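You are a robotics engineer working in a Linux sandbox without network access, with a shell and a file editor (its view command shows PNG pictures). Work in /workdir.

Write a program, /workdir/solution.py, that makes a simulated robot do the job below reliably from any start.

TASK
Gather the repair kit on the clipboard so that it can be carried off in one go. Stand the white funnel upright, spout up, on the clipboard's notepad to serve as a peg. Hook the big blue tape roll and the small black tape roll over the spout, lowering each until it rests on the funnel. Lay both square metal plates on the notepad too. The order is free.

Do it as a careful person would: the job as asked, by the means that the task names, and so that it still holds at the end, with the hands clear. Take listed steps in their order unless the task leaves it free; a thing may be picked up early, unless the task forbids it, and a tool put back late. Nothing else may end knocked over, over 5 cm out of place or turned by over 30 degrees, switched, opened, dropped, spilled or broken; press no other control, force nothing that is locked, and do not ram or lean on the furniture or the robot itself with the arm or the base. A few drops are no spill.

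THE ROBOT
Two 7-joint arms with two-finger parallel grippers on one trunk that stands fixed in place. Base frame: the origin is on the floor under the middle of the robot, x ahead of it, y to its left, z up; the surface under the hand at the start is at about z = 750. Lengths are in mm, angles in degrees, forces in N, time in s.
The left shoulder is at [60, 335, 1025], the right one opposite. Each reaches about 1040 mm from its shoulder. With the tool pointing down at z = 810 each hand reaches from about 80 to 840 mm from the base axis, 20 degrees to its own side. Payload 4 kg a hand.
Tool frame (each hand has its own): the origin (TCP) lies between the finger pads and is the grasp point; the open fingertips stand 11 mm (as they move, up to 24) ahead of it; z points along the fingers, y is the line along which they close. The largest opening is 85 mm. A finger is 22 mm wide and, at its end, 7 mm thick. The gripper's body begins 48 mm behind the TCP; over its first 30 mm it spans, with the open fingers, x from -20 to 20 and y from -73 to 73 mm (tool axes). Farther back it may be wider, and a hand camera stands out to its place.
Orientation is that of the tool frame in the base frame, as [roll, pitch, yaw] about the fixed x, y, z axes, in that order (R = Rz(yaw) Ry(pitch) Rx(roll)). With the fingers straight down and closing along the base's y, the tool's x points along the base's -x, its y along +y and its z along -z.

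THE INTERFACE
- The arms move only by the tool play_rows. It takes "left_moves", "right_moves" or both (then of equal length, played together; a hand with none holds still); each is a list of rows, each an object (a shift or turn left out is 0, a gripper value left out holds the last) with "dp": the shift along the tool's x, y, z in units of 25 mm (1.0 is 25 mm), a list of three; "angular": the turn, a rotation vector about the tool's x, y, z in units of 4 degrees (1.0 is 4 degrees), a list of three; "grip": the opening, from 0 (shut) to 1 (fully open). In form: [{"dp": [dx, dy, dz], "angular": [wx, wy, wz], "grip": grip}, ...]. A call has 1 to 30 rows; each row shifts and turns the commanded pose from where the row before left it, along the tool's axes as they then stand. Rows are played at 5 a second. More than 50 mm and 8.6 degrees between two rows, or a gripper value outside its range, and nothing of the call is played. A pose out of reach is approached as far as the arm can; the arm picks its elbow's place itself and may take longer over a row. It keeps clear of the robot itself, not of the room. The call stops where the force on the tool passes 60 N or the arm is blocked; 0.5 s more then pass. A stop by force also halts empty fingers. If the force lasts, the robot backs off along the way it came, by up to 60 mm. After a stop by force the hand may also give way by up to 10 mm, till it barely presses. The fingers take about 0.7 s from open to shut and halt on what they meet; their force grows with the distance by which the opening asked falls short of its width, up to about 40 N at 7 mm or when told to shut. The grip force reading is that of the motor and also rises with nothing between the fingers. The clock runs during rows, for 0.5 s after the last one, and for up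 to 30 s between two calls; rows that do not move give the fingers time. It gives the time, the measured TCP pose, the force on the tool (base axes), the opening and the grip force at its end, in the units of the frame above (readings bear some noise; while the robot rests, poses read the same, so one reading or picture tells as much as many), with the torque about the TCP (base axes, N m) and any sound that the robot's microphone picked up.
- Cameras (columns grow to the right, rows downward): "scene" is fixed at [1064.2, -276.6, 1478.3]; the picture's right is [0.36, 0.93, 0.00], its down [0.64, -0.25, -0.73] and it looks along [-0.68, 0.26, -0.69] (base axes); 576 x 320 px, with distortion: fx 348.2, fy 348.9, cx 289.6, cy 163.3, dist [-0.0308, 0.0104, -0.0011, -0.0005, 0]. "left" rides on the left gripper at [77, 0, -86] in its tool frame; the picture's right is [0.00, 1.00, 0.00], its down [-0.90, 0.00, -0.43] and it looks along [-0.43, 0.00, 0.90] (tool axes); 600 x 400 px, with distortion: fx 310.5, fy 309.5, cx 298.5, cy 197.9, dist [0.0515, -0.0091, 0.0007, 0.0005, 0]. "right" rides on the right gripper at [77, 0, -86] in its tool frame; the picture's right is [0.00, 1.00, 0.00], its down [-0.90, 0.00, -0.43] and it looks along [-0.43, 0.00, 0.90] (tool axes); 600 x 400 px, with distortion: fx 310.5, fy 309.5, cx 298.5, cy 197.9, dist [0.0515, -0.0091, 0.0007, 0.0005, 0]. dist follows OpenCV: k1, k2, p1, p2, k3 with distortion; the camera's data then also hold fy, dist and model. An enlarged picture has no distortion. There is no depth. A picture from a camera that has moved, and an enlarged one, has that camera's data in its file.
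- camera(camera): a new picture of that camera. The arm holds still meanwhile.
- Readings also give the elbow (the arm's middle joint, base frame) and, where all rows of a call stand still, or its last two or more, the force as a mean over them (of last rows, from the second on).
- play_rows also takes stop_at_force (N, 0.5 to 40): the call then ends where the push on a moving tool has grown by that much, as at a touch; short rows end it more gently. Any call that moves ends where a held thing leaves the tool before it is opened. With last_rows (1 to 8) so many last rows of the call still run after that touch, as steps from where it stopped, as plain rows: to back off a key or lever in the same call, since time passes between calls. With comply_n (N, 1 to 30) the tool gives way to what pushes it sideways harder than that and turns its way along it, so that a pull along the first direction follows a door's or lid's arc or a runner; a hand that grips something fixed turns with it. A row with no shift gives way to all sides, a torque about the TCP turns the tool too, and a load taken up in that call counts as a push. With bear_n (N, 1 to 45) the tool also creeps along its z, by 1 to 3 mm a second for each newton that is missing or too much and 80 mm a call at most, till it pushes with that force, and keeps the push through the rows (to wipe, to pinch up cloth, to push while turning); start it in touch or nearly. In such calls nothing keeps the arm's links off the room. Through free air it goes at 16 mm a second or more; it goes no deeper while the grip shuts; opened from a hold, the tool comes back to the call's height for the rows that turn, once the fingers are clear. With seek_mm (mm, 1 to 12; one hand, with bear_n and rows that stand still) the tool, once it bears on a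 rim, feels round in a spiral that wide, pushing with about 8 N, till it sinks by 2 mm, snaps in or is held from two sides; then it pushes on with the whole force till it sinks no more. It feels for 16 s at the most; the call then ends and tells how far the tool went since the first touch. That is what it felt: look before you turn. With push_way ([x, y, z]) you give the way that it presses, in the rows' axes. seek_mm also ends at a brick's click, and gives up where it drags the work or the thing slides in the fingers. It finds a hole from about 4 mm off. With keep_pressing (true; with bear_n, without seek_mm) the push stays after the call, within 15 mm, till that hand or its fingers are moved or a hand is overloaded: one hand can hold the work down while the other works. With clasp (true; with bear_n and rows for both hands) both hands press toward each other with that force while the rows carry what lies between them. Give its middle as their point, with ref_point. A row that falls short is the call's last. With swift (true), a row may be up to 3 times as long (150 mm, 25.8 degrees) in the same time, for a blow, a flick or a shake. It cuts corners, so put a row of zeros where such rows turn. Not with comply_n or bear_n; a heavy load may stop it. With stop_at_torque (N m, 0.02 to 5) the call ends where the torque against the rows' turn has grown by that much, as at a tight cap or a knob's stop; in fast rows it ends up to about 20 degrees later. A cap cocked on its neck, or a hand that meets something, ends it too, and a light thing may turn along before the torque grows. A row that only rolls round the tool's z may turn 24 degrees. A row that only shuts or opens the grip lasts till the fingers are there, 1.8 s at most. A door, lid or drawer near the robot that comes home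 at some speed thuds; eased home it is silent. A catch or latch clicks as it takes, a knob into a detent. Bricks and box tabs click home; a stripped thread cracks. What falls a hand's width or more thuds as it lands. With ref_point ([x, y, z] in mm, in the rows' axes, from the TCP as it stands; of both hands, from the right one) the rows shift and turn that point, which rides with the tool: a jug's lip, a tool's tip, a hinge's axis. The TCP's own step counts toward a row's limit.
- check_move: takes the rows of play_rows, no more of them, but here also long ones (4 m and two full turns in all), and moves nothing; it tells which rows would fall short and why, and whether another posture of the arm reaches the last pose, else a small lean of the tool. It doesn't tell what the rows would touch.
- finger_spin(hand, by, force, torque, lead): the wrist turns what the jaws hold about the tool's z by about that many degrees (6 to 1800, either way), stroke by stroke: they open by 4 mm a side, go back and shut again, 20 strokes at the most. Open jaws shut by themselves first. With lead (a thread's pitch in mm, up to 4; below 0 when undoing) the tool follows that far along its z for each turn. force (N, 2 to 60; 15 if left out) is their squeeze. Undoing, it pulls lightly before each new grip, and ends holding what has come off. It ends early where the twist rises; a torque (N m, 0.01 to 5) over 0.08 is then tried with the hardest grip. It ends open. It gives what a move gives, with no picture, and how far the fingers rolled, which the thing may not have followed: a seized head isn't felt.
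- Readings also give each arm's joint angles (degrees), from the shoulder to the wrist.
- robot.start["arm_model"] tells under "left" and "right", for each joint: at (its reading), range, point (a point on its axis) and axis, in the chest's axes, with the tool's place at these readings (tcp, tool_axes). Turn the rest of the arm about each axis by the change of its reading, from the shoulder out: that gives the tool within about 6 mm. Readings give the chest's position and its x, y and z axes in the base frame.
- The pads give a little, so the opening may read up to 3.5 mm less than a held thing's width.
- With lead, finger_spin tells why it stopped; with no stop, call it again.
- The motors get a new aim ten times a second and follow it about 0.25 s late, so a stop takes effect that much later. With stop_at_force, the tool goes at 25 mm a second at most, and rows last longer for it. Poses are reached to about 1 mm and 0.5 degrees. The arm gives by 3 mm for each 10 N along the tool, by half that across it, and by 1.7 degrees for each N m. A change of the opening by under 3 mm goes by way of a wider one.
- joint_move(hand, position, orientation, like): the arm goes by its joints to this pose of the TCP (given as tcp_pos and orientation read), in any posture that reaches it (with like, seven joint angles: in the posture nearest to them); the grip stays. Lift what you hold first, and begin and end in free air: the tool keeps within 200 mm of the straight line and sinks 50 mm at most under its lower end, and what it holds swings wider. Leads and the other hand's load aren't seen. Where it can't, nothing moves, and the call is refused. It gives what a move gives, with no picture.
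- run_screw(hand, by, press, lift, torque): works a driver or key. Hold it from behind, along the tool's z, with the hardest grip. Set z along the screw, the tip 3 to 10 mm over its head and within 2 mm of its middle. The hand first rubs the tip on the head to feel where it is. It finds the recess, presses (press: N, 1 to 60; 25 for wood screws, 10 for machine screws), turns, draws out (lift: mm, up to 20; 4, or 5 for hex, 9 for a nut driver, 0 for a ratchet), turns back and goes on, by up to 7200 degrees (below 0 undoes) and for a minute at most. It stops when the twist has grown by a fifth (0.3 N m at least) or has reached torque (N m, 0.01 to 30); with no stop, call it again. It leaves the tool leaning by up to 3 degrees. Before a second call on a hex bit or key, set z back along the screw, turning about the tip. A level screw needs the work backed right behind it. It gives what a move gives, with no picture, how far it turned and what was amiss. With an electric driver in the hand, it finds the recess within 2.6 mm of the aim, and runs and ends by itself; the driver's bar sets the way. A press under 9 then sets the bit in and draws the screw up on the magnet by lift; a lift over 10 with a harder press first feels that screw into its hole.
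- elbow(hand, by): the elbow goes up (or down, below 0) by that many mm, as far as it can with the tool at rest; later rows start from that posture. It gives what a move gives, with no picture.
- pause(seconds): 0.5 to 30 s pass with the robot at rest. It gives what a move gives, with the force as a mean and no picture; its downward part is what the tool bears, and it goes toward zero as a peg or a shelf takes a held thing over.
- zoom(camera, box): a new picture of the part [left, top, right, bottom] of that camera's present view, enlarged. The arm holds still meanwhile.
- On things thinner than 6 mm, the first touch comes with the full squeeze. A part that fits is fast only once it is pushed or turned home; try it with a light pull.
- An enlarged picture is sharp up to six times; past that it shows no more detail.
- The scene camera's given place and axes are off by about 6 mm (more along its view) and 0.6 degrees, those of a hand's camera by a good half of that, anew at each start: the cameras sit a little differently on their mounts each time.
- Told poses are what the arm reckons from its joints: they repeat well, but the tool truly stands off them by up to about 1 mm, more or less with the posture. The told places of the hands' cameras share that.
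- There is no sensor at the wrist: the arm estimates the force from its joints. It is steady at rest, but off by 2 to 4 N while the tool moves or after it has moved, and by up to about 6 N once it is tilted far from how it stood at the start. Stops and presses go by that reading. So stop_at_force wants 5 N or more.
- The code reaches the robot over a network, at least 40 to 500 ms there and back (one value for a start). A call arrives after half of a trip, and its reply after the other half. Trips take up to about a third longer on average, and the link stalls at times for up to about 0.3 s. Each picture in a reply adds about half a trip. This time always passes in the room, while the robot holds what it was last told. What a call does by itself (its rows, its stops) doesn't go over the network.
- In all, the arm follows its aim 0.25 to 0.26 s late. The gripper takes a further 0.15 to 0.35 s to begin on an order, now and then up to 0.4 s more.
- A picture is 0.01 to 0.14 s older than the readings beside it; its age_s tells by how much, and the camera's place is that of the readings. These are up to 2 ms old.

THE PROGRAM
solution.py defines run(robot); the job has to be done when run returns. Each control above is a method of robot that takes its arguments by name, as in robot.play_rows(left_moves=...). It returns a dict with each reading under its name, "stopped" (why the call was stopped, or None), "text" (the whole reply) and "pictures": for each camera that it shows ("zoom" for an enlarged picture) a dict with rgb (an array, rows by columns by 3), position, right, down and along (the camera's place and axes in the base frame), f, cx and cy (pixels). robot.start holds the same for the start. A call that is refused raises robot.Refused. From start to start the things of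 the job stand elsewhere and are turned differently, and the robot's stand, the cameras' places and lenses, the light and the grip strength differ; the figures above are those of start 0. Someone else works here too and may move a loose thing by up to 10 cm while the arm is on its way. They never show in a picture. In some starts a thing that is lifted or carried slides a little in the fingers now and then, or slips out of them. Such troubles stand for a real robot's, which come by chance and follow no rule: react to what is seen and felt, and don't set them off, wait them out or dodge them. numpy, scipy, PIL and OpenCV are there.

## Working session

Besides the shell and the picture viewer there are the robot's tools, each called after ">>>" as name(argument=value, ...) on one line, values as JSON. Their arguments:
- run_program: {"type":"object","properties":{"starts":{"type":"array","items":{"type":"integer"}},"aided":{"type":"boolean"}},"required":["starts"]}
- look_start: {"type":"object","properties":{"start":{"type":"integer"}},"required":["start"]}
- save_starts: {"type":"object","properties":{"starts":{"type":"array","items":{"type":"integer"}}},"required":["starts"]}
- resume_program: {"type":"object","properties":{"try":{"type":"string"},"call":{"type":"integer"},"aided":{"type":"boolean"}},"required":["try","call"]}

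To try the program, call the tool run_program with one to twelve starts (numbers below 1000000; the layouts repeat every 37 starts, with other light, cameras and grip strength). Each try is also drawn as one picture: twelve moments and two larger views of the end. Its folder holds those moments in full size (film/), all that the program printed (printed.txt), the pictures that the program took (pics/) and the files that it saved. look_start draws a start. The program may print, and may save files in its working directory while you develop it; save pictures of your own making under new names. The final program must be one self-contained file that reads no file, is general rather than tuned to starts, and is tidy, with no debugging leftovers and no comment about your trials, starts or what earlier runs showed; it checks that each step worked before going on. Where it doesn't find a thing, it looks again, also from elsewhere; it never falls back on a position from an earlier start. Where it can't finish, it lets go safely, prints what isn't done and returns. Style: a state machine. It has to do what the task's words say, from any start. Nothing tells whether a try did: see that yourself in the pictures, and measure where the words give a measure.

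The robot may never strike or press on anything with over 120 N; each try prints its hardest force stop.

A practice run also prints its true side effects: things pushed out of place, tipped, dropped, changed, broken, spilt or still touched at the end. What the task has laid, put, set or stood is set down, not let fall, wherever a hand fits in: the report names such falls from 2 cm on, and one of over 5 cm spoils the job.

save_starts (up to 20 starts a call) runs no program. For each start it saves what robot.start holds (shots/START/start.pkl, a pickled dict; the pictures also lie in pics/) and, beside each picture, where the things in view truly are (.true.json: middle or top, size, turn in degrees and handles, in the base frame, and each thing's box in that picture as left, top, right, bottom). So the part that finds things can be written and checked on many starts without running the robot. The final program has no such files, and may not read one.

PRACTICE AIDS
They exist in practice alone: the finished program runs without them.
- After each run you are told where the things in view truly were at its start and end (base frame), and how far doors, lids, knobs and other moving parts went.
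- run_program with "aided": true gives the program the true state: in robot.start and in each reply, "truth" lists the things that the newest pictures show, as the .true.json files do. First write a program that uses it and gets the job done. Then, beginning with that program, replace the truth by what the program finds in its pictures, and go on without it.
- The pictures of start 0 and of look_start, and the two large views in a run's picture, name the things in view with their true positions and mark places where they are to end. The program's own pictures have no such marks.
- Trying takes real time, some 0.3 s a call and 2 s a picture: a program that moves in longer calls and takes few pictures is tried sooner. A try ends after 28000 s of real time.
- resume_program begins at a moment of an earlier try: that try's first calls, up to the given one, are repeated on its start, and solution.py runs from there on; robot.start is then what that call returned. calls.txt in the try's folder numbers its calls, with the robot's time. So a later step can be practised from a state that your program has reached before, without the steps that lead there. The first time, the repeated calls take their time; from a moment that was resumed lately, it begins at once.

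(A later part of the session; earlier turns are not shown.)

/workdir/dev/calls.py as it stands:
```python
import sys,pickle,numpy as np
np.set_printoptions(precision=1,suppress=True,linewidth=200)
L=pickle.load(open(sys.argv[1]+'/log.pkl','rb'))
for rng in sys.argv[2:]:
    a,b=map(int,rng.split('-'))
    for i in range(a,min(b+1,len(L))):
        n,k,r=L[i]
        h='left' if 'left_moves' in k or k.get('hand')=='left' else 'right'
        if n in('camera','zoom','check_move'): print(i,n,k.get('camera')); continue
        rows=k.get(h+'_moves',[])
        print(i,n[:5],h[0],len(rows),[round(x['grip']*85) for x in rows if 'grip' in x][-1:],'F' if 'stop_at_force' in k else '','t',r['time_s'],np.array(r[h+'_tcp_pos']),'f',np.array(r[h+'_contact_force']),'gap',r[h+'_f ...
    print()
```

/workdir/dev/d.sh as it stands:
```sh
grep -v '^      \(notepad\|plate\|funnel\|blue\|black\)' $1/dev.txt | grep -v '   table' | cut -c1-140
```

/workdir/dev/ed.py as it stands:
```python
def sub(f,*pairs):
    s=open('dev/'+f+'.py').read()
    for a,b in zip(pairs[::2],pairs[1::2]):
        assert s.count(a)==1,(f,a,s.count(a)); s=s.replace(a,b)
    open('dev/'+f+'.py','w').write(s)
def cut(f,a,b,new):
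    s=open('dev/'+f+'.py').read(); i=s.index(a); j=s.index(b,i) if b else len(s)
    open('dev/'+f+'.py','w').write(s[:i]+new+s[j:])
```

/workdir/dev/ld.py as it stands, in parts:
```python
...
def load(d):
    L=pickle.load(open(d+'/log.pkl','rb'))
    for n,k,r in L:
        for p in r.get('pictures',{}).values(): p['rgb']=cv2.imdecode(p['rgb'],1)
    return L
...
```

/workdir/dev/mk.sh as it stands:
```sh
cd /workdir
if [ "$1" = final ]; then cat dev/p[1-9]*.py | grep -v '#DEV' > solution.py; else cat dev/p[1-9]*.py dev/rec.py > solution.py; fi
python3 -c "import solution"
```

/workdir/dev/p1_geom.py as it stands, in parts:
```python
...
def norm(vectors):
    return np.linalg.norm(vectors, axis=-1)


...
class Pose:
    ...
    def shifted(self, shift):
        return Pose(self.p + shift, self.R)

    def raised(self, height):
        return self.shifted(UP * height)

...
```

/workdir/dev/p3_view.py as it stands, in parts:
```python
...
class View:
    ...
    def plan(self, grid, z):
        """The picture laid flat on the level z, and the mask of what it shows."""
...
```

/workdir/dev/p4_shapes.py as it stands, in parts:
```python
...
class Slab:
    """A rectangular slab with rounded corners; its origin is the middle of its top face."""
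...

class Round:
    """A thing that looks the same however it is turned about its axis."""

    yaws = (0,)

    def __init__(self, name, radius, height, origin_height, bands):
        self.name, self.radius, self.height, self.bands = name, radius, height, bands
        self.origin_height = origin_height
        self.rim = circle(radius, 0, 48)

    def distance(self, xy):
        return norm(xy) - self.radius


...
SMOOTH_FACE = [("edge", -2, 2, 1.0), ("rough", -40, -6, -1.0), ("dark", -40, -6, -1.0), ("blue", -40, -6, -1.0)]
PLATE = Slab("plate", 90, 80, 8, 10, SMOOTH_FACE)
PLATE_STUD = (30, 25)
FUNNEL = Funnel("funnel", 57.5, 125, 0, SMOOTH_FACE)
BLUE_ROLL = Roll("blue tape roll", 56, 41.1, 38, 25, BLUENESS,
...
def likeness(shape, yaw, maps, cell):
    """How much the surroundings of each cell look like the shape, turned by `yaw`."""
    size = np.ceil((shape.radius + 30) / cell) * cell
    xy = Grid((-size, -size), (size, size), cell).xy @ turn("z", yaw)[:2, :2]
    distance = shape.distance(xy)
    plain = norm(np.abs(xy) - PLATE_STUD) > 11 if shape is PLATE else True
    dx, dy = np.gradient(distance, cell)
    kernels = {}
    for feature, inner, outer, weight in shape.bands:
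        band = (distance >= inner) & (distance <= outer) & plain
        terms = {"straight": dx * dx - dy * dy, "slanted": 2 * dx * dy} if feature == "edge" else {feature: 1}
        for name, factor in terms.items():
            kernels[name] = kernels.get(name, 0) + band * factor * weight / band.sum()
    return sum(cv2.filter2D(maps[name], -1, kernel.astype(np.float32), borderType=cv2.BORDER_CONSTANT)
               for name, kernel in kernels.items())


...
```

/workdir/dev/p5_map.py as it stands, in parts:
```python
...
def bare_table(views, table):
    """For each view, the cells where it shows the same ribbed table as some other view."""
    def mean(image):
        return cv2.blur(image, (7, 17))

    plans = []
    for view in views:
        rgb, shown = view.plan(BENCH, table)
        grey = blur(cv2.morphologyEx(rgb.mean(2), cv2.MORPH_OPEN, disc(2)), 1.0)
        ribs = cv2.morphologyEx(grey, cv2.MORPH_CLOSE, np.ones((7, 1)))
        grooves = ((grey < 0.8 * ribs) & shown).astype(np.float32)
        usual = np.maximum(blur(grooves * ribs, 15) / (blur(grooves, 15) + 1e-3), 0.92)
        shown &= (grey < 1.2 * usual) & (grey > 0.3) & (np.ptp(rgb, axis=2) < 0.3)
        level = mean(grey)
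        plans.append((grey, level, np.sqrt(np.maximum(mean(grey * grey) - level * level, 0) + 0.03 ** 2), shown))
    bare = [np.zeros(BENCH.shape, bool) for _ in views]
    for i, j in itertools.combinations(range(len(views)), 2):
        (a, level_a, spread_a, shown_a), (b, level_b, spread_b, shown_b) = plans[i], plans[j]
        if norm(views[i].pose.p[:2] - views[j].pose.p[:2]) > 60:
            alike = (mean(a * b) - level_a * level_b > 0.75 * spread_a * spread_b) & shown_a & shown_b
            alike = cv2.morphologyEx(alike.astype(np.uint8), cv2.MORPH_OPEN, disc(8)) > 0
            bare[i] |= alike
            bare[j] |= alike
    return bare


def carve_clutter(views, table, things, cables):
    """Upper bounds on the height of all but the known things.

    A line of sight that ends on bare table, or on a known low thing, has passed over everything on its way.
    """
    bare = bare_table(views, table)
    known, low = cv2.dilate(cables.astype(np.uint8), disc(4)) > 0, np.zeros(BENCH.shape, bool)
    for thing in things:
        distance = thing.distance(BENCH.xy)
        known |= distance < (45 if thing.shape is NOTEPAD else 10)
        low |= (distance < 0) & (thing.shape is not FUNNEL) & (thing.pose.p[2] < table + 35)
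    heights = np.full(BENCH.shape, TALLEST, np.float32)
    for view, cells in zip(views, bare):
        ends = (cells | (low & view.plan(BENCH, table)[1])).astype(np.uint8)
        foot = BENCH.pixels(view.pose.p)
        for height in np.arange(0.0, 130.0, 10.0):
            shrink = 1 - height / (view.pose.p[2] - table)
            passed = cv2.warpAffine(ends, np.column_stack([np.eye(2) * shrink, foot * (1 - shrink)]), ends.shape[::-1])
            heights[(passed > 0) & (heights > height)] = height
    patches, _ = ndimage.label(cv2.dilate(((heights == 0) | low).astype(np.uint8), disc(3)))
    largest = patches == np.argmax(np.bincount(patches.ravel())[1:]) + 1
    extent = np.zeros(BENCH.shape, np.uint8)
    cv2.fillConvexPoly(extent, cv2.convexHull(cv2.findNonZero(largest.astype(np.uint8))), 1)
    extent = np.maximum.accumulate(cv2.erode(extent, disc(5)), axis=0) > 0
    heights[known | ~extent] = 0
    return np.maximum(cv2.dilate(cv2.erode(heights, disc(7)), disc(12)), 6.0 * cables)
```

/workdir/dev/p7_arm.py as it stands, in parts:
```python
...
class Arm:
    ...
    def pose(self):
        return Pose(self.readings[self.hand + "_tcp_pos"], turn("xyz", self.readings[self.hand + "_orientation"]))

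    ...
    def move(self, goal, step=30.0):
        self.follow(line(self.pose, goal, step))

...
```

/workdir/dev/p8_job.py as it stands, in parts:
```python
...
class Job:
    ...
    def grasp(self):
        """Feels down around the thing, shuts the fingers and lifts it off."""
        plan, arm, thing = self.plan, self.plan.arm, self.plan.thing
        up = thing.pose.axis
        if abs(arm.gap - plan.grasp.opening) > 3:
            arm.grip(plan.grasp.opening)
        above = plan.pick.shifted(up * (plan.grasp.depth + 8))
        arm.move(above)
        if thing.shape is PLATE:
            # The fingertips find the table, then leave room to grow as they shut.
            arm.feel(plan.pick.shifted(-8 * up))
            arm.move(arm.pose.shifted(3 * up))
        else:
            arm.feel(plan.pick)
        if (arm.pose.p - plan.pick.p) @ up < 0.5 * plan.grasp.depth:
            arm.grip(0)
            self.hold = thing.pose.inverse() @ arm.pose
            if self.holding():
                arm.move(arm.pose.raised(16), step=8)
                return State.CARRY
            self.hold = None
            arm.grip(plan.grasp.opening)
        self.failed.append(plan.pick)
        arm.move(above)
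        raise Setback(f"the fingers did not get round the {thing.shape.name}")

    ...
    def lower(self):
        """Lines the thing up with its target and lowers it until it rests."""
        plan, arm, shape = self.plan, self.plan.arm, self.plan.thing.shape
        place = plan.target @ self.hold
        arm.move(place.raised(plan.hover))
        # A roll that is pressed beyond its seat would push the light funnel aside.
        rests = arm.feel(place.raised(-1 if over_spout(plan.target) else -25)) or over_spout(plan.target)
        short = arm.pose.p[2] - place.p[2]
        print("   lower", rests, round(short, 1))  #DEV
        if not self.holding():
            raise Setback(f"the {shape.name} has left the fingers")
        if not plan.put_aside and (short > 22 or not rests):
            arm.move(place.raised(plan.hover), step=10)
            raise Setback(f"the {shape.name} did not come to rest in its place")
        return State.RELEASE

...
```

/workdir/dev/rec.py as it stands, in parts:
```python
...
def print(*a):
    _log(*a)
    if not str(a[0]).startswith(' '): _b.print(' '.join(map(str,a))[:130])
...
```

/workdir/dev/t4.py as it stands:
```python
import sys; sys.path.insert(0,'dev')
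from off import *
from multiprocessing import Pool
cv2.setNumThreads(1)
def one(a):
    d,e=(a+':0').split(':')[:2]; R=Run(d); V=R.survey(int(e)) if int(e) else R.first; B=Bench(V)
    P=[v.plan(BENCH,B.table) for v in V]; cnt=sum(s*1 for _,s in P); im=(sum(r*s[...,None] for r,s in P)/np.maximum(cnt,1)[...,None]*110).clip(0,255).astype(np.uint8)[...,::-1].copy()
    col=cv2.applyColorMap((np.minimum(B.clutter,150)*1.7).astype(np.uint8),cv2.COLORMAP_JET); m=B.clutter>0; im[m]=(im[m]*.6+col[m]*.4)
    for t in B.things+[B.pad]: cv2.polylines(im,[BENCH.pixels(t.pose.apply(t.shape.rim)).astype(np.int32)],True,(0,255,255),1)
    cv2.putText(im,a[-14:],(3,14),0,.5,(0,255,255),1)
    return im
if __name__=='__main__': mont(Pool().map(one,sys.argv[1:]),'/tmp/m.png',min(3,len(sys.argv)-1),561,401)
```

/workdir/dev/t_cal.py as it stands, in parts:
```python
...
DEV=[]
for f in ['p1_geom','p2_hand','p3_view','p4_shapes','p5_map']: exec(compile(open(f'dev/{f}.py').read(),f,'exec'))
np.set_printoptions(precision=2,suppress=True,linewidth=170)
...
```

>>> run_program(starts=[8,9,14,28,31,36], aided=true)

```text
start 8: the program ran to its end; ended at 464 s after 198 calls; force stops 0; side effects: none; picture: runs/008_start8/film.png
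truly, at the start (base frame, mm): funnel middle [650.0, -337.0, 812.0], turned -84.0 degrees; notepad middle [438.0, -260.0, 760.0], turned 94.0 degrees; masking tape middle [363.0, 20.0, 762.0], turned 179.0 degrees; insulating tape middle [761.0, -14.0, 759.0], turned 95.0 degrees; adapter plate middle [383.0, 151.0, 757.0], turned 92.0 degrees; adapter plate middle [590.0, 292.0, 758.0], turned 16.0 degrees; clipboard middle [447.0, -275.0, 756.0], turned 92.0 degrees; clipboard clip middle [451.0, -394.0, 769.0], turned to -0.4 degrees (shut 0.0, open 45.0); spray bottle trigger middle [787.0, 250.0, 975.0], turned to -0.0 degrees (shut 0.0, open 20.0); lid middle [830.0, 150.0, 958.0], turned 90.0 degrees; lid middle [850.0, 50.0, 958.0], turned 90.0 degrees; lid middle [780.0, -280.0, 829.0], turned 90.0 degrees; spray bottle middle [750.0, 250.0, 885.0], turned -180.0 degrees; hex key middle [690.0, 70.0, 752.0], turned 100.0 degrees; chocolate mix bottle middle [830.0, 150.0, 856.0], turned 90.0 degrees; sprinkle jar middle [780.0, -280.0, 791.0], turned 90.0 degrees
truly, at the end (base frame, mm): funnel middle [445.0, -311.0, 828.0], turned -92.0 degrees; notepad middle [438.0, -260.0, 760.0], turned 94.0 degrees; masking tape middle [445.0, -300.0, 812.0], turned -177.0 degrees; insulating tape middle [446.0, -301.0, 837.0], turned 88.0 degrees; adapter plate middle [382.0, -169.0, 773.0], turned 94.0 degrees; adapter plate middle [483.0, -167.0, 773.0], turned -87.0 degrees; grey data lead middle [521.0, -755.0, 752.0]; clipboard clip middle [451.0, -394.0, 769.0], turned to -0.4 degrees (shut 0.0, open 45.0); black air line middle [405.0, 302.0, 753.0]
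truly, parts that move: clipboard clip turns from 0 (shut) to 45 (open) degrees: -0.4 at the start, -0.4 to -0.4 on the way, -0.4 at the end; spray bottle trigger turns from 0 (shut) to 20 (open) degrees: -0 at the start, -0 to -0 on the way, -0 at the end; dial turns from 0 (shut) to 355 (open) degrees: 0 at the start, 0 to 0 on the way, 0 at the end; kitchen scale tare button slides from 0 (shut) to 2 (open) mm: -0 at the start, -0 to -0 on the way, -0 at the end
carry: stopped in row 12 (left hand): the held thing left the tool; the commanded pose is now the measured one
The repair kit is gathered on the clipboard.

start 9: the program ran to its end; ended at 300 s after 145 calls; force stops 0; side effects: none; picture: runs/008_start9/film.png
truly, at the start (base frame, mm): funnel middle [610.0, -120.0, 812.0], turned -178.0 degrees; notepad middle [388.0, -260.0, 760.0], turned 94.0 degrees; masking tape middle [343.0, 25.0, 762.0], turned -179.0 degrees; insulating tape middle [544.0, 65.0, 759.0], turned 56.0 degrees; adapter plate middle [332.0, 141.0, 757.0], turned -1.0 degrees; adapter plate middle [370.0, 209.0, 764.0], turned 162.0 degrees; clipboard middle [397.0, -275.0, 756.0], turned 92.0 degrees; clipboard clip middle [401.0, -394.0, 769.0], turned to -0.4 degrees (shut 0.0, open 45.0); spray bottle trigger middle [737.0, 250.0, 975.0], turned to -0.0 degrees (shut 0.0, open 20.0); lid middle [730.0, -280.0, 829.0], turned 90.0 degrees; black air line middle [356.0, 302.0, 753.0]; spray bottle middle [700.0, 250.0, 885.0], turned -180.0 degrees; lid middle [780.0, 150.0, 958.0], turned 90.0 degrees; sprinkle jar middle [730.0, -280.0, 791.0], turned 90.0 degrees; hex key middle [640.0, 70.0, 752.0], turned 100.0 degrees; lid middle [800.0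, 50.0, 958.0], turned 90.0 degrees
truly, at the end (base frame, mm): funnel middle [378.0, -292.0, 828.0], turned 176.0 degrees; notepad middle [388.0, -260.0, 760.0], turned 94.0 degrees; masking tape middle [388.0, -293.0, 812.0], turned -160.0 degrees; insulating tape middle [388.0, -293.0, 837.0], turned 56.0 degrees; adapter plate middle [333.0, -171.0, 773.0], turned 4.0 degrees; adapter plate middle [434.0, -163.0, 773.0], turned -176.0 degrees; grey data lead middle [471.0, -755.0, 752.0]; clipboard clip middle [401.0, -394.0, 769.0], turned to -0.4 degrees (shut 0.0, open 45.0); black air line middle [356.0, 302.0, 753.0]
truly, parts that move: clipboard clip turns from 0 (shut) to 45 (open) degrees: -0.4 at the start, -0.4 to -0.4 on the way, -0.4 at the end; spray bottle trigger turns from 0 (shut) to 20 (open) degrees: -0 at the start, -0 to -0 on the way, -0 at the end; dial turns from 0 (shut) to 355 (open) degrees: 0 at the start, 0 to 0 on the way, 0 at the end; kitchen scale tare button slides from 0 (shut) to 2 (open) mm: -0 at the start, -0 to -0 on the way, -0 at the end
The repair kit is gathered on the clipboard.

start 14: the program ran to its end; ended at 296 s after 145 calls; force stops 0; side effects: none; picture: runs/008_start14/film.png
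truly, at the start (base frame, mm): funnel middle [701.0, -206.0, 812.0], turned 21.0 degrees; notepad middle [438.0, -310.0, 760.0], turned 94.0 degrees; masking tape middle [430.0, -70.0, 762.0], turned 90.0 degrees; insulating tape middle [625.0, -19.0, 759.0], turned -172.0 degrees; adapter plate middle [333.0, 47.0, 757.0], turned -3.0 degrees; adapter plate middle [651.0, 160.0, 757.0], turned -161.0 degrees; clipboard clip middle [451.0, -445.0, 769.0], turned to -0.4 degrees (shut 0.0, open 45.0); clipboard middle [447.0, -325.0, 756.0], turned 92.0 degrees; black air line middle [407.0, 256.0, 753.0]; lid middle [780.0, -330.0, 829.0], turned 90.0 degrees; sprinkle jar middle [780.0, -330.0, 791.0], turned 90.0 degrees; hex key middle [690.0, 20.0, 752.0], turned 100.0 degrees; spray bottle trigger middle [787.0, 200.0, 975.0], turned to -0.0 degrees (shut 0.0, open 20.0); spray bottle middle [750.0, 200.0, 885.0], turned 180.0 degrees
truly, at the end (base frame, mm): funnel middle [450.0, -340.0, 828.0], turned 13.0 degrees; notepad middle [438.0, -310.0, 760.0], turned 93.0 degrees; masking tape middle [441.0, -342.0, 812.0], turned 94.0 degrees; insulating tape middle [440.0, -342.0, 837.0], turned -173.0 degrees; adapter plate middle [484.0, -216.0, 773.0], turned 3.0 degrees; adapter plate middle [380.0, -223.0, 773.0], turned -176.0 degrees; clipboard clip middle [451.0, -444.0, 769.0], turned to -0.4 degrees (shut 0.0, open 45.0); grey data lead middle [521.0, -805.0, 752.0]
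truly, parts that move: clipboard clip turns from 0 (shut) to 45 (open) degrees: -0.4 at the start, -0.4 to -0.4 on the way, -0.4 at the end; spray bottle trigger turns from 0 (shut) to 20 (open) degrees: -0 at the start, -0 to -0 on the way, -0 at the end; dial turns from 0 (shut) to 355 (open) degrees: 0 at the start, 0 to 0 on the way, 0 at the end
The repair kit is gathered on the clipboard.

start 28: the program ran to its end; ended at 518 s after 256 calls; force stops 0; side effects: none; picture: runs/008_start28/film.png
truly, at the start (base frame, mm): funnel middle [770.0, -167.0, 812.0], turned -93.0 degrees; notepad middle [488.0, -260.0, 760.0], turned 94.0 degrees; masking tape middle [596.0, 97.0, 762.0], turned 33.0 degrees; insulating tape middle [714.0, -47.0, 759.0], turned 3.0 degrees; adapter plate middle [438.0, 127.0, 757.0], turned -61.0 degrees; adapter plate middle [517.0, 118.0, 776.0], turned -74.0 degrees; black air line middle [455.0, 302.0, 753.0]; clipboard middle [497.0, -275.0, 756.0], turned 92.0 degrees; clipboard clip middle [501.0, -394.0, 769.0], turned to -0.4 degrees (shut 0.0, open 45.0); hex key middle [740.0, 70.0, 752.0], turned 100.0 degrees; spray bottle trigger middle [837.0, 250.0, 975.0], turned to -0.0 degrees (shut 0.0, open 20.0); spray bottle middle [800.0, 250.0, 885.0], turned -180.0 degrees; lid middle [880.0, 150.0, 958.0], turned 90.0 degrees; lid middle [830.0, -280.0, 829.0], turned 90.0 degrees
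truly, at the end (base frame, mm): funnel middle [487.0, -299.0, 828.0], turned -93.0 degrees; notepad middle [488.0, -260.0, 760.0], turned 94.0 degrees; masking tape middle [488.0, -289.0, 812.0], turned 34.0 degrees; insulating tape middle [488.0, -289.0, 837.0], turned 3.0 degrees; adapter plate middle [534.0, -165.0, 773.0], turned 4.0 degrees; adapter plate middle [433.0, -175.0, 773.0], turned -86.0 degrees; grey data lead middle [571.0, -755.0, 752.0]; clipboard clip middle [501.0, -394.0, 769.0], turned to -0.4 degrees (shut 0.0, open 45.0); black air line middle [455.0, 302.0, 753.0]
truly, parts that move: clipboard clip turns from 0 (shut) to 45 (open) degrees: -0.4 at the start, -0.6 to -0.4 on the way, -0.4 at the end; spray bottle trigger turns from 0 (shut) to 20 (open) degrees: -0 at the start, -0 to -0 on the way, -0 at the end; dial turns from 0 (shut) to 355 (open) degrees: 0 at the start, 0 to 0 on the way, 0 at the end
grasp: the fingers did not get round the plate
grasp: the fingers did not get round the plate
grasp: the fingers did not get round the plate
The repair kit is gathered on the clipboard.

start 31: the program ran to its end; ended at 279 s after 143 calls; force stops 0; side effects: none; picture: runs/008_start31/film.png
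truly, at the start (base frame, mm): funnel middle [685.0, -120.0, 812.0], turned -119.0 degrees; notepad middle [438.0, -260.0, 760.0], turned 94.0 degrees; masking tape middle [512.0, -19.0, 762.0], turned -76.0 degrees; insulating tape middle [605.0, 156.0, 759.0], turned -174.0 degrees; adapter plate middle [456.0, 142.0, 757.0], turned -102.0 degrees; adapter plate middle [331.0, 165.0, 760.0], turned -94.0 degrees; spray bottle trigger middle [787.0, 250.0, 975.0], turned to -0.0 degrees (shut 0.0, open 20.0); spray bottle middle [750.0, 250.0, 885.0], turned 180.0 degrees; lid middle [830.0, 150.0, 958.0], turned 90.0 degrees; black air line middle [405.0, 301.0, 753.0]; hex key middle [690.0, 70.0, 752.0], turned 100.0 degrees; clipboard middle [447.0, -275.0, 756.0], turned 92.0 degrees; lid middle [850.0, 50.0, 958.0], turned 90.0 degrees; chocolate mix bottle middle [830.0, 150.0, 856.0], turned 90.0 degrees; clipboard clip middle [451.0, -395.0, 769.0], turned to -0.4 degrees (shut 0.0, open 45.0); vanilla mix bottle middle [850.0, 50.0, 856.0], turned 90.0 degrees
truly, at the end (base frame, mm): funnel middle [438.0, -307.0, 828.0], turned -125.0 degrees; notepad middle [438.0, -260.0, 760.0], turned 93.0 degrees; masking tape middle [444.0, -299.0, 812.0], turned -70.0 degrees; insulating tape middle [444.0, -299.0, 837.0], turned 178.0 degrees; adapter plate middle [481.0, -166.0, 773.0], turned -86.0 degrees; adapter plate middle [383.0, -169.0, 773.0], turned -87.0 degrees; grey data lead middle [521.0, -755.0, 752.0]; clipboard clip middle [451.0, -394.0, 769.0], turned to -0.4 degrees (shut 0.0, open 45.0); black air line middle [405.0, 301.0, 753.0]
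truly, parts that move: spray bottle trigger turns from 0 (shut) to 20 (open) degrees: -0 at the start, -0 to -0 on the way, -0 at the end; clipboard clip turns from 0 (shut) to 45 (open) degrees: -0.4 at the start, -0.6 to -0.4 on the way, -0.4 at the end; dial turns from 0 (shut) to 355 (open) degrees: 0 at the start, 0 to 0 on the way, 0 at the end
The repair kit is gathered on the clipboard.

start 36: the program ran to its end; ended at 281 s after 144 calls; force stops 0; side effects: none; picture: runs/008_start36/film.png
truly, at the start (base frame, mm): funnel middle [670.0, -191.0, 812.0], turned 91.0 degrees; notepad middle [438.0, -260.0, 760.0], turned 94.0 degrees; masking tape middle [569.0, 13.0, 762.0], turned 69.0 degrees; insulating tape middle [605.0, 149.0, 759.0], turned 162.0 degrees; adapter plate middle [355.0, 5.0, 757.0], turned 47.0 degrees; adapter plate middle [423.0, 299.0, 761.0], turned -34.0 degrees; clipboard middle [447.0, -275.0, 756.0], turned 92.0 degrees; clipboard clip middle [451.0, -394.0, 769.0], turned to -0.4 degrees (shut 0.0, open 45.0); spray bottle trigger middle [787.0, 250.0, 975.0], turned to -0.0 degrees (shut 0.0, open 20.0); black air line middle [405.0, 302.0, 753.0]; lid middle [830.0, 150.0, 958.0], turned 90.0 degrees; spray bottle middle [750.0, 250.0, 885.0], turned -180.0 degrees; lid middle [850.0, 50.0, 958.0], turned 90.0 degrees; hex key middle [690.0, 70.0, 752.0], turned 100.0 degrees
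truly, at the end (base frame, mm): funnel middle [442.0, -291.0, 828.0], turned 84.0 degrees; notepad middle [438.0, -260.0, 760.0], turned 94.0 degrees; masking tape middle [441.0, -301.0, 812.0], turned 72.0 degrees; insulating tape middle [441.0, -301.0, 837.0], turned 162.0 degrees; adapter plate middle [482.0, -165.0, 773.0], turned 4.0 degrees; adapter plate middle [386.0, -172.0, 773.0], turned 4.0 degrees; grey data lead middle [521.0, -755.0, 752.0]; clipboard clip middle [451.0, -394.0, 769.0], turned to -0.4 degrees (shut 0.0, open 45.0); black air line middle [405.0, 302.0, 753.0]
truly, parts that move: clipboard clip turns from 0 (shut) to 45 (open) degrees: -0.4 at the start, -0.4 to -0.4 on the way, -0.4 at the end; spray bottle trigger turns from 0 (shut) to 20 (open) degrees: -0 at the start, -0 to -0 on the way, -0 at the end; dial turns from 0 (shut) to 355 (open) degrees: 0 at the start, 0 to 0 on the way, 0 at the end
The repair kit is gathered on the clipboard.
```

```bash
cd /workdir; sh dev/d.sh runs/008_start28 | grep -v 'tape\|funnel' | head -48; python3 dev/calls.py runs/008_start28 25-30; grep -h 'plan ' runs/008*/dev.txt | awk '{for(i=1;i<NF;i++)if($i=="cost" && $(i+1)>2.5)print}' | cut -c1-120
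```

```text
> survey call 1 t 0.0
   * plate [517.7 118.3 776.4] tilt 13.2 False
   * plate [438. 127. 758.] tilt 0.0 False
> choose call 21 t 26.7
   plan plate right cost 0.1 [0.  0.  7.2] yaw -74 [-11.6  -6.3   0. ] -> [ 433.  -170.8  774. ] yaw -86 cpu 0.1
> approach call 21 t 26.7
      track plate 0 0.87 [517.4 117.9 776.4] tilt 13.2
      track plate 0 0.97 [517.6 117.2 776.4] tilt 13.1
> grasp call 27 t 51.4
   gap 85.1 [29.8, 62.3, -45.9, 69.1, 58.5, 65.7, 24.1] None
grasp: the fingers did not get round the plate
> recover call 31 t 56.9
> survey call 31 t 56.9
   * plate [517.8 118.3 776.4] tilt 12.5 False
   * plate [438.1 127.1 758.2] tilt 0.0 False
> choose call 51 t 95.5
   plan plate left cost 0.2 [0.  0.  7.2] yaw 106 [11.2  5.5  0. ] -> [ 432.6 -170.8  774.2] yaw 94 cpu 0.1
> approach call 51 t 95.5
      track plate 0 0.95 [517.6 118.5 776.4] tilt 12.5
      track plate 0 0.71 [517.3 119.6 776.3] tilt 12.5
> grasp call 56 t 116.6
   gap 85.1 [16.4, 38.9, -15.6, 107.6, 32.2, 26.0, 18.2] None
grasp: the fingers did not get round the plate
> recover call 60 t 121.9
> survey call 60 t 121.9
   * plate [517.9 118.3 776. ] tilt 13.3 False
   * plate [438.1 126.9 757.8] tilt 0.0 False
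> choose call 80 t 160.8
   plan plate right cost 1.8 [16.   0.   7.2] yaw -74 [-11.5  -6.5   0. ] -> [ 432.9 -170.9  773.8] yaw -86 cpu 0.1
> approach call 80 t 160.8
      track plate 0 0.95 [517.3 117.8 776. ] tilt 13.3
      track plate 0 0.97 [517.7 117.9 776. ] tilt 13.2
> grasp call 85 t 182.9
   gap 85.1 [31.7, 64.7, -48.1, 65.8, 60.8, 69.1, 22.8] None
grasp: the fingers did not get round the plate
> recover call 89 t 188.3
> survey call 89 t 188.3
   * plate [517.8 118.2 776.3] tilt 12.9 False
   * plate [438.1 127.  757.7] tilt 0.0 False
> choose call 109 t 226.8
   plan plate left cost 1.8 [-16.    0.    7.2] yaw 106 [11.6  5.5  0. ] -> [ 432.7 -170.9  773.7] yaw 94 cpu 0.1
> approach call 109 t 226.8
      track plate 0 0.93 [517.5 119.1 776.3] tilt 12.9
      track plate 0 0.75 [517.2 119.5 776.3] tilt 12.9
> grasp call 114 t 248.6
   gap 80.1 [10.6, 42.4, -27.1, 104.7, 46.2, 31.7, 5.4] [ 0.3  0.4  4.3  0.1  0.1 -0.2]
> carry call 119 t 256.8
      held plate 0 0.92 [517.4 121.6 790.6] tilt 11.2
25 play_ r 4 []  t 51.4 [509.7 119.9 810.4] f [ 0.5 -0.1  0.1] gap 85.1 0.0 
26 camera right
27 play_ r 2 []  t 52.6 [512.9 117.9 797.2] f [-0.5 -0.5  0.9] gap 85.1 0.0 
28 play_ r 8 [] F t 54.8 [516.3 117.2 784.9] f [-0.9 -0.9  0.6] gap 85.1 0.1 row 8 (right hand): the force on the tool changed by as muc
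29 play_ r 2 []  t 55.9 [514.8 117.2 786.8] f [-0.2 -1.2 -0.5] gap 85.1 0.0 
30 play_ r 2 []  t 56.9 [512.8 118.9 797.9] f [ 0.6 -0.8 -0.9] gap 85.1 0.1 

   plan plate left cost 3.4 [-10.6   0.    9.2] yaw 19 [  0.4 -12.2   0. ] -> [ 382.2 -221.4  774.1] yaw 4 cpu 0.2
   plan plate left cost 10.5 [24.   0.   7.2] yaw 16 [0.4 0.7 0. ] -> [ 482.4 -164.5  774. ] yaw 94 cpu 0.1
   plan plate left cost 50.2 [8.  0.  7.2] yaw -164 [-0.4 -0.4  0. ] -> [ 482.5 -164.5  774.2] yaw 94 cpu 0.3
   plan plate left cost 50.2 [8.  0.  7.2] yaw 93 [ 0. -0.  0.] -> [ 482.5 -164.5  774.2] yaw 94 cpu 0.0
   plan plate left cost 50.2 [8.  0.  7.2] yaw 93 [ 0. -0.  0.] -> [ 482.5 -164.5  774.2] yaw 94 cpu 0.0
```

```bash
cd /workdir; export OMP_NUM_THREADS=1; python3 dev/t4.py runs/008*
```

```text
(no output)
```

View /tmp/m.png

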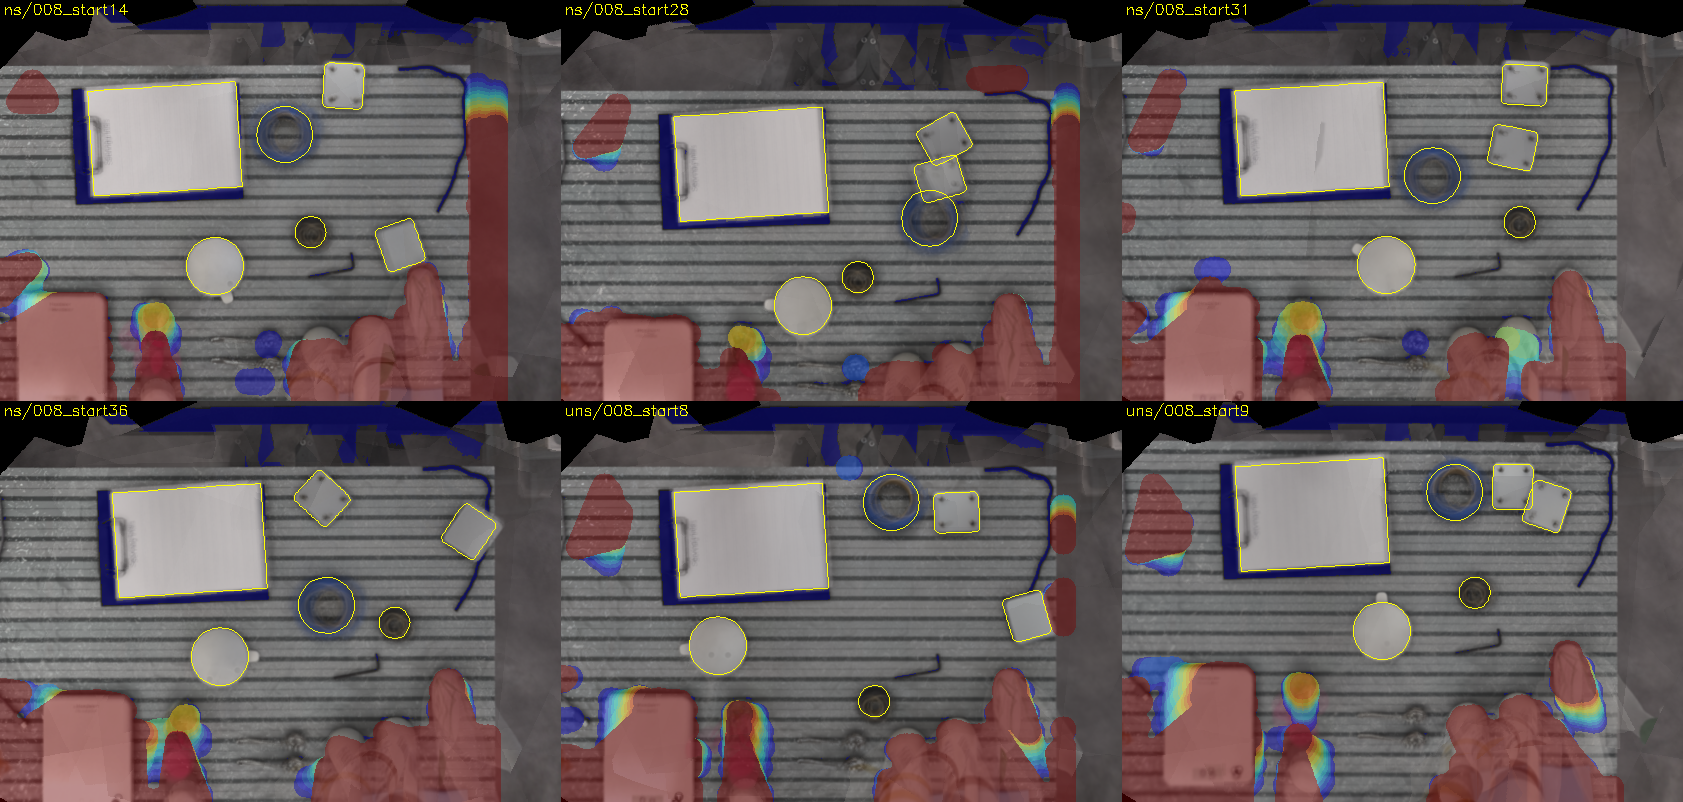

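```bash
cd /workdir; sh dev/d.sh runs/008_start8 | tail -n +88 | head -48
```

```text
   gap 61.6 [-9.6, 26.1, -28.5, 121.7, 40.9, 35.1, -89.7] [ 0.7  0.1 -0.4  0.1 -0.1  0. ]
> release call 132 t 296.3
> verify call 134 t 299.8
      track black tape roll 0 0.74 [ 445.1 -300.8  846.8] tilt 0.0
> choose call 137 t 303.2
   plan plate left cost 10.5 [24.   0.   7.2] yaw 16 [0.4 0.7 0. ] -> [ 482.4 -164.5  774. ] yaw 94 cpu 0.1
> survey call 137 t 303.2
   * plate [590.1 291.9 763.8] tilt 0.6 False
   * plate [ 382.4 -168.   774.2] tilt 0.0 True
   * blue tape roll [ 445.  -299.1  824.1] tilt 2.6 True
   * black tape roll [ 445.5 -300.9  846.4] tilt 0.6 True
   * funnel [ 444.9 -301.3  766.2] tilt 0.0 True
> choose call 158 t 352.9
   plan plate left cost 50.2 [8.  0.  7.2] yaw -164 [-0.4 -0.4  0. ] -> [ 482.5 -164.5  774.2] yaw 94 cpu 0.3
> approach call 158 t 352.9
      track plate 0 0.91 [589.8 292.2 763.8] tilt 0.5
      track plate 0 0.97 [589.7 292.2 763.8] tilt 0.5
> grasp call 163 t 373.8
   gap 80.0 [13.5, 48.5, 18.0, 86.3, -18.8, 48.6, -5.1] [-0.3 -0.5  5.  -0.1 -0.2 -0.1]
> carry call 168 t 383.8
      held plate 0 0.95 [587.6 292.5 777.6] tilt 1.3
      held plate 0 0.95 [ 481.  -164.8  789.4] tilt 0.6
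> lower call 171 t 390.2
   lower True 3.7
   gap 80.0 [47.7, 62.4, -5.2, 52.2, 4.7, 65.4, 34.7] [ 1.6 -0.1  3.7 -0.1  0.5  0.3]
> release call 173 t 394.7
> verify call 175 t 398.1
      track plate 0 0.76 [ 483.  -163.9  774.3] tilt 0.0
> choose call 177 t 399.4
   plan plate left cost 50.2 [8.  0.  7.2] yaw 93 [ 0. -0.  0.] -> [ 482.5 -164.5  774.2] yaw 94 cpu 0.0
> survey call 177 t 399.4
   * plate [ 382.  -168.3  774. ] tilt 0.0 True
   * plate [ 482.6 -166.   777.1] tilt 1.4 True
   * blue tape roll [ 445.  -299.1  823.8] tilt 2.4 True
   * black tape roll [ 445.4 -300.9  846.1] tilt 0.6 True
   * funnel [ 444.8 -301.2  766. ] tilt 0.0 True
> choose call 197 t 445.3
   plan plate left cost 50.2 [8.  0.  7.2] yaw 93 [ 0. -0.  0.] -> [ 482.5 -164.5  774.2] yaw 94 cpu 0.0
> finish call 197 t 445.3
The repair kit is gathered on the clipboard.
```

```bash
cd /workdir; cat > dev/hist.py <<'EOF'
# true moves of things while not near the end of a carry
import sys,pickle,numpy as np
d,name=sys.argv[1:3]
L=pickle.load(open(d+'/log.pkl','rb')); last=None; o=[]
for i,(n,k,r) in enumerate(L):
    if n not in('camera','start'): continue
    tr=r.get('truth') or []
    if isinstance(tr,dict): tr=tr['things']
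    c=[(tuple(int(x) for x in t['centre']),int(t['yaw']),t['tilt']) for t in tr if name in t['name']]
    for x in c:
        if not any(np.abs(np.subtract(x[0],y[0])).max()<2 and x[2]==y[2] for y in (last or [])): o.append(f'{i}:{x}'); last=(last or [])+[x]
print(d,*o)
EOF
for d in runs/008*; do python3 dev/hist.py $d funnel; done; python3 dev/hist.py runs/008_start8 plate;  sh dev/d.sh runs/008_start9 | grep -A18 'plan blue'; python3 dev/calls.py runs/008_start9 96-102
```

```text
runs/008_start14 0:((701, -206, 812), 21, 0) 71:((702, -207, 829), 21, 0) 73:((450, -346, 841), 14, 1) 80:((451, -342, 828), 13, 0) 102:((450, -340, 828), 13, 0)
runs/008_start28 0:((770, -167, 812), -93, 0) 150:((708, -192, 812), -91, 0) 182:((708, -192, 829), -91, 0) 184:((490, -307, 839), -95, 0) 191:((487, -303, 828), -95, 0) 213:((488, -300, 828), -94, 0)
runs/008_start31 0:((685, -120, 812), -119, 0) 67:((685, -120, 829), -119, 0) 69:((434, -304, 842), -126, 0) 76:((434, -306, 828), -126, 0) 99:((436, -309, 828), -126, 0) 121:((438, -307, 828), -125, 0)
runs/008_start36 0:((670, -191, 812), 91, 0) 68:((669, -192, 829), 91, 0) 70:((442, -287, 841), 85, 0) 77:((441, -291, 828), 85, 0)
runs/008_start8 0:((650, -337, 812), -84, 0) 49:((650, -337, 828), -84, 0) 51:((441, -306, 842), -91, 1) 58:((443, -306, 828), -91, 0) 81:((444, -309, 828), -92, 0) 136:((445, -311, 828), -92, 0)
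runs/008_start9 0:((610, -120, 812), -178, 0) 69:((610, -119, 828), -178, 0) 71:((380, -296, 842), 175, 1) 78:((380, -294, 828), 175, 0) 123:((378, -292, 828), 176, 0)
runs/008_start8 0:((383, 151, 757), 92, 0) 0:((590, 292, 758), 16, 179) 31:((382, 152, 773), 92, 0) 33:((383, -170, 785), 93, 1) 39:((382, -169, 773), 94, 0) 168:((590, 293, 773), 17, 179) 170:((481, -167, 784), -86, 179) 176:((483, -167, 773), -87, 180)
   plan blue tape roll left cost 0.2 [ 45.5 -15.2  11.3] yaw 60 [-0. 27.  0.] -> [ 389.7 -295.2  824.2] yaw 80 cpu 0.1
> approach call 79 t 148.8
      track blue tape roll 0 0.97 [343.   25.5 775.7] tilt 0.0
      track blue tape roll 0 0.97 [343.1  25.5 775.7] tilt 0.0
> grasp call 84 t 162.4
   gap 20.2 [12.6, 43.1, -20.4, 106.1, -23.2, 35.7, 110.9] [ 0.3  0.2  0.4  0.   0.1 -0.3]
> carry call 89 t 171.1
      held blue tape roll 0 0.95 [344.5  27.4 791.1] tilt 0.2
      held blue tape roll 0 0.95 [ 388.7 -294.9  939. ] tilt 0.1
> aim call 92 t 175.9
      spout 0.09 0.65 [ 390.7 -295.2  766.7] tilt 0.0
> lower call 94 t 177.5
   lower True -0.4
   gap 20.2 [48.3, 56.8, -4.7, 60.8, -22.8, 46.2, 62.6] [ 2.3  0.9  0.4  0.6  0.2 -0.1]
> release call 97 t 188.4
> verify call 99 t 191.9
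      track blue tape roll 0 0.97 [ 390.4 -295.5  824.2] tilt 0.0
> choose call 102 t 195.5
   plan black tape roll right cost 0.0 [ 0.5 -2.6  4.5] yaw -80 [-0. 12.  0.] -> [ 390.7 -295.2  847.6] yaw -80 cpu 0.2
96 play_ l 9 [] F t 188.4 [ 438.4 -295.8  835.8] f [-2.1  1.2  5.4] gap 20.2 34.1 
97 play_ l 1 [24]  t 190.1 [ 438.5 -295.7  835.8] f [-1.4  0.1  1.9] gap 24.8 0.0 
98 play_ l 5 []  t 191.9 [ 438.2 -295.4  863. ] f [-1.5  0.1 -0.1] gap 24.8 0.0 
99 play_ l 5 []  t 193.7 [ 437.  -295.3  978.7] f [-1.6 -0.3 -0.4] gap 24.8 0.1 
100 play_ l 1 [85]  t 195.5 [ 437.2 -295.4  978.1] f [-1.5 -0.3 -0.1] gap 85.3 0.0 
101 camera left
102 play_ l 28 []  t 202.5 [ 421.4  545.4 1110.5] f [-0.9 -1.1  0.2] gap 85.3 0.0 
```

```bash
cd /workdir; cat > /tmp/e.py <<'EOF'
import sys; sys.path.insert(0,'dev')
from ed import *
cut('p5_map','    patches, _ = ndimage.label','    return np.maximum(cv2.dilate','''    level = (heights == 0) | low
    near_edge = int(np.median(level.argmax(0)[level.any(0)]))
    left_edge = level.shape[1] - int(np.median(level[:, ::-1].argmax(1)[level.any(1)]))
    heights[known] = heights[:near_edge + 5] = heights[:, left_edge - 5:] = 0
''')
sub('p5_map','np.arange(0.0, 130.0, 10.0)','np.arange(0.0, 60.0, 10.0)','1e-3), 0.92)','1e-3), 0.8)')
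sub('p4_shapes','''class Round:''','''class Plate(Slab):
    """A slab with a stud near each corner."""

    STUD_PLACE, STUD_HEIGHT = (30, 25), 6.0

    def from_stud(self, xy):
        return norm(np.abs(xy) - self.STUD_PLACE)

    def top(self, xy):
        return self.STUD_HEIGHT * (self.from_stud(xy) < 6)


class Round:''','PLATE = Slab(','PLATE = Plate(','PLATE_STUD = (30, 25)\n','','norm(np.abs(xy) - PLATE_STUD) > 11','PLATE.from_stud(xy) > 11')
sub('p8_job','''            arm.move(arm.pose.shifted(3 * up))
''','''            arm.move(arm.pose.shifted(2.2 * up))
''','''< 0.5 * plan.grasp.depth:''','''< 0.6 * plan.grasp.depth:''','place.raised(-1 if over_spout','place.raised(0 if over_spout')
EOF
python3 /tmp/e.py; sh dev/mk.sh; export OMP_NUM_THREADS=1; python3 dev/t4.py runs/008*
```

```text
(no output)
```

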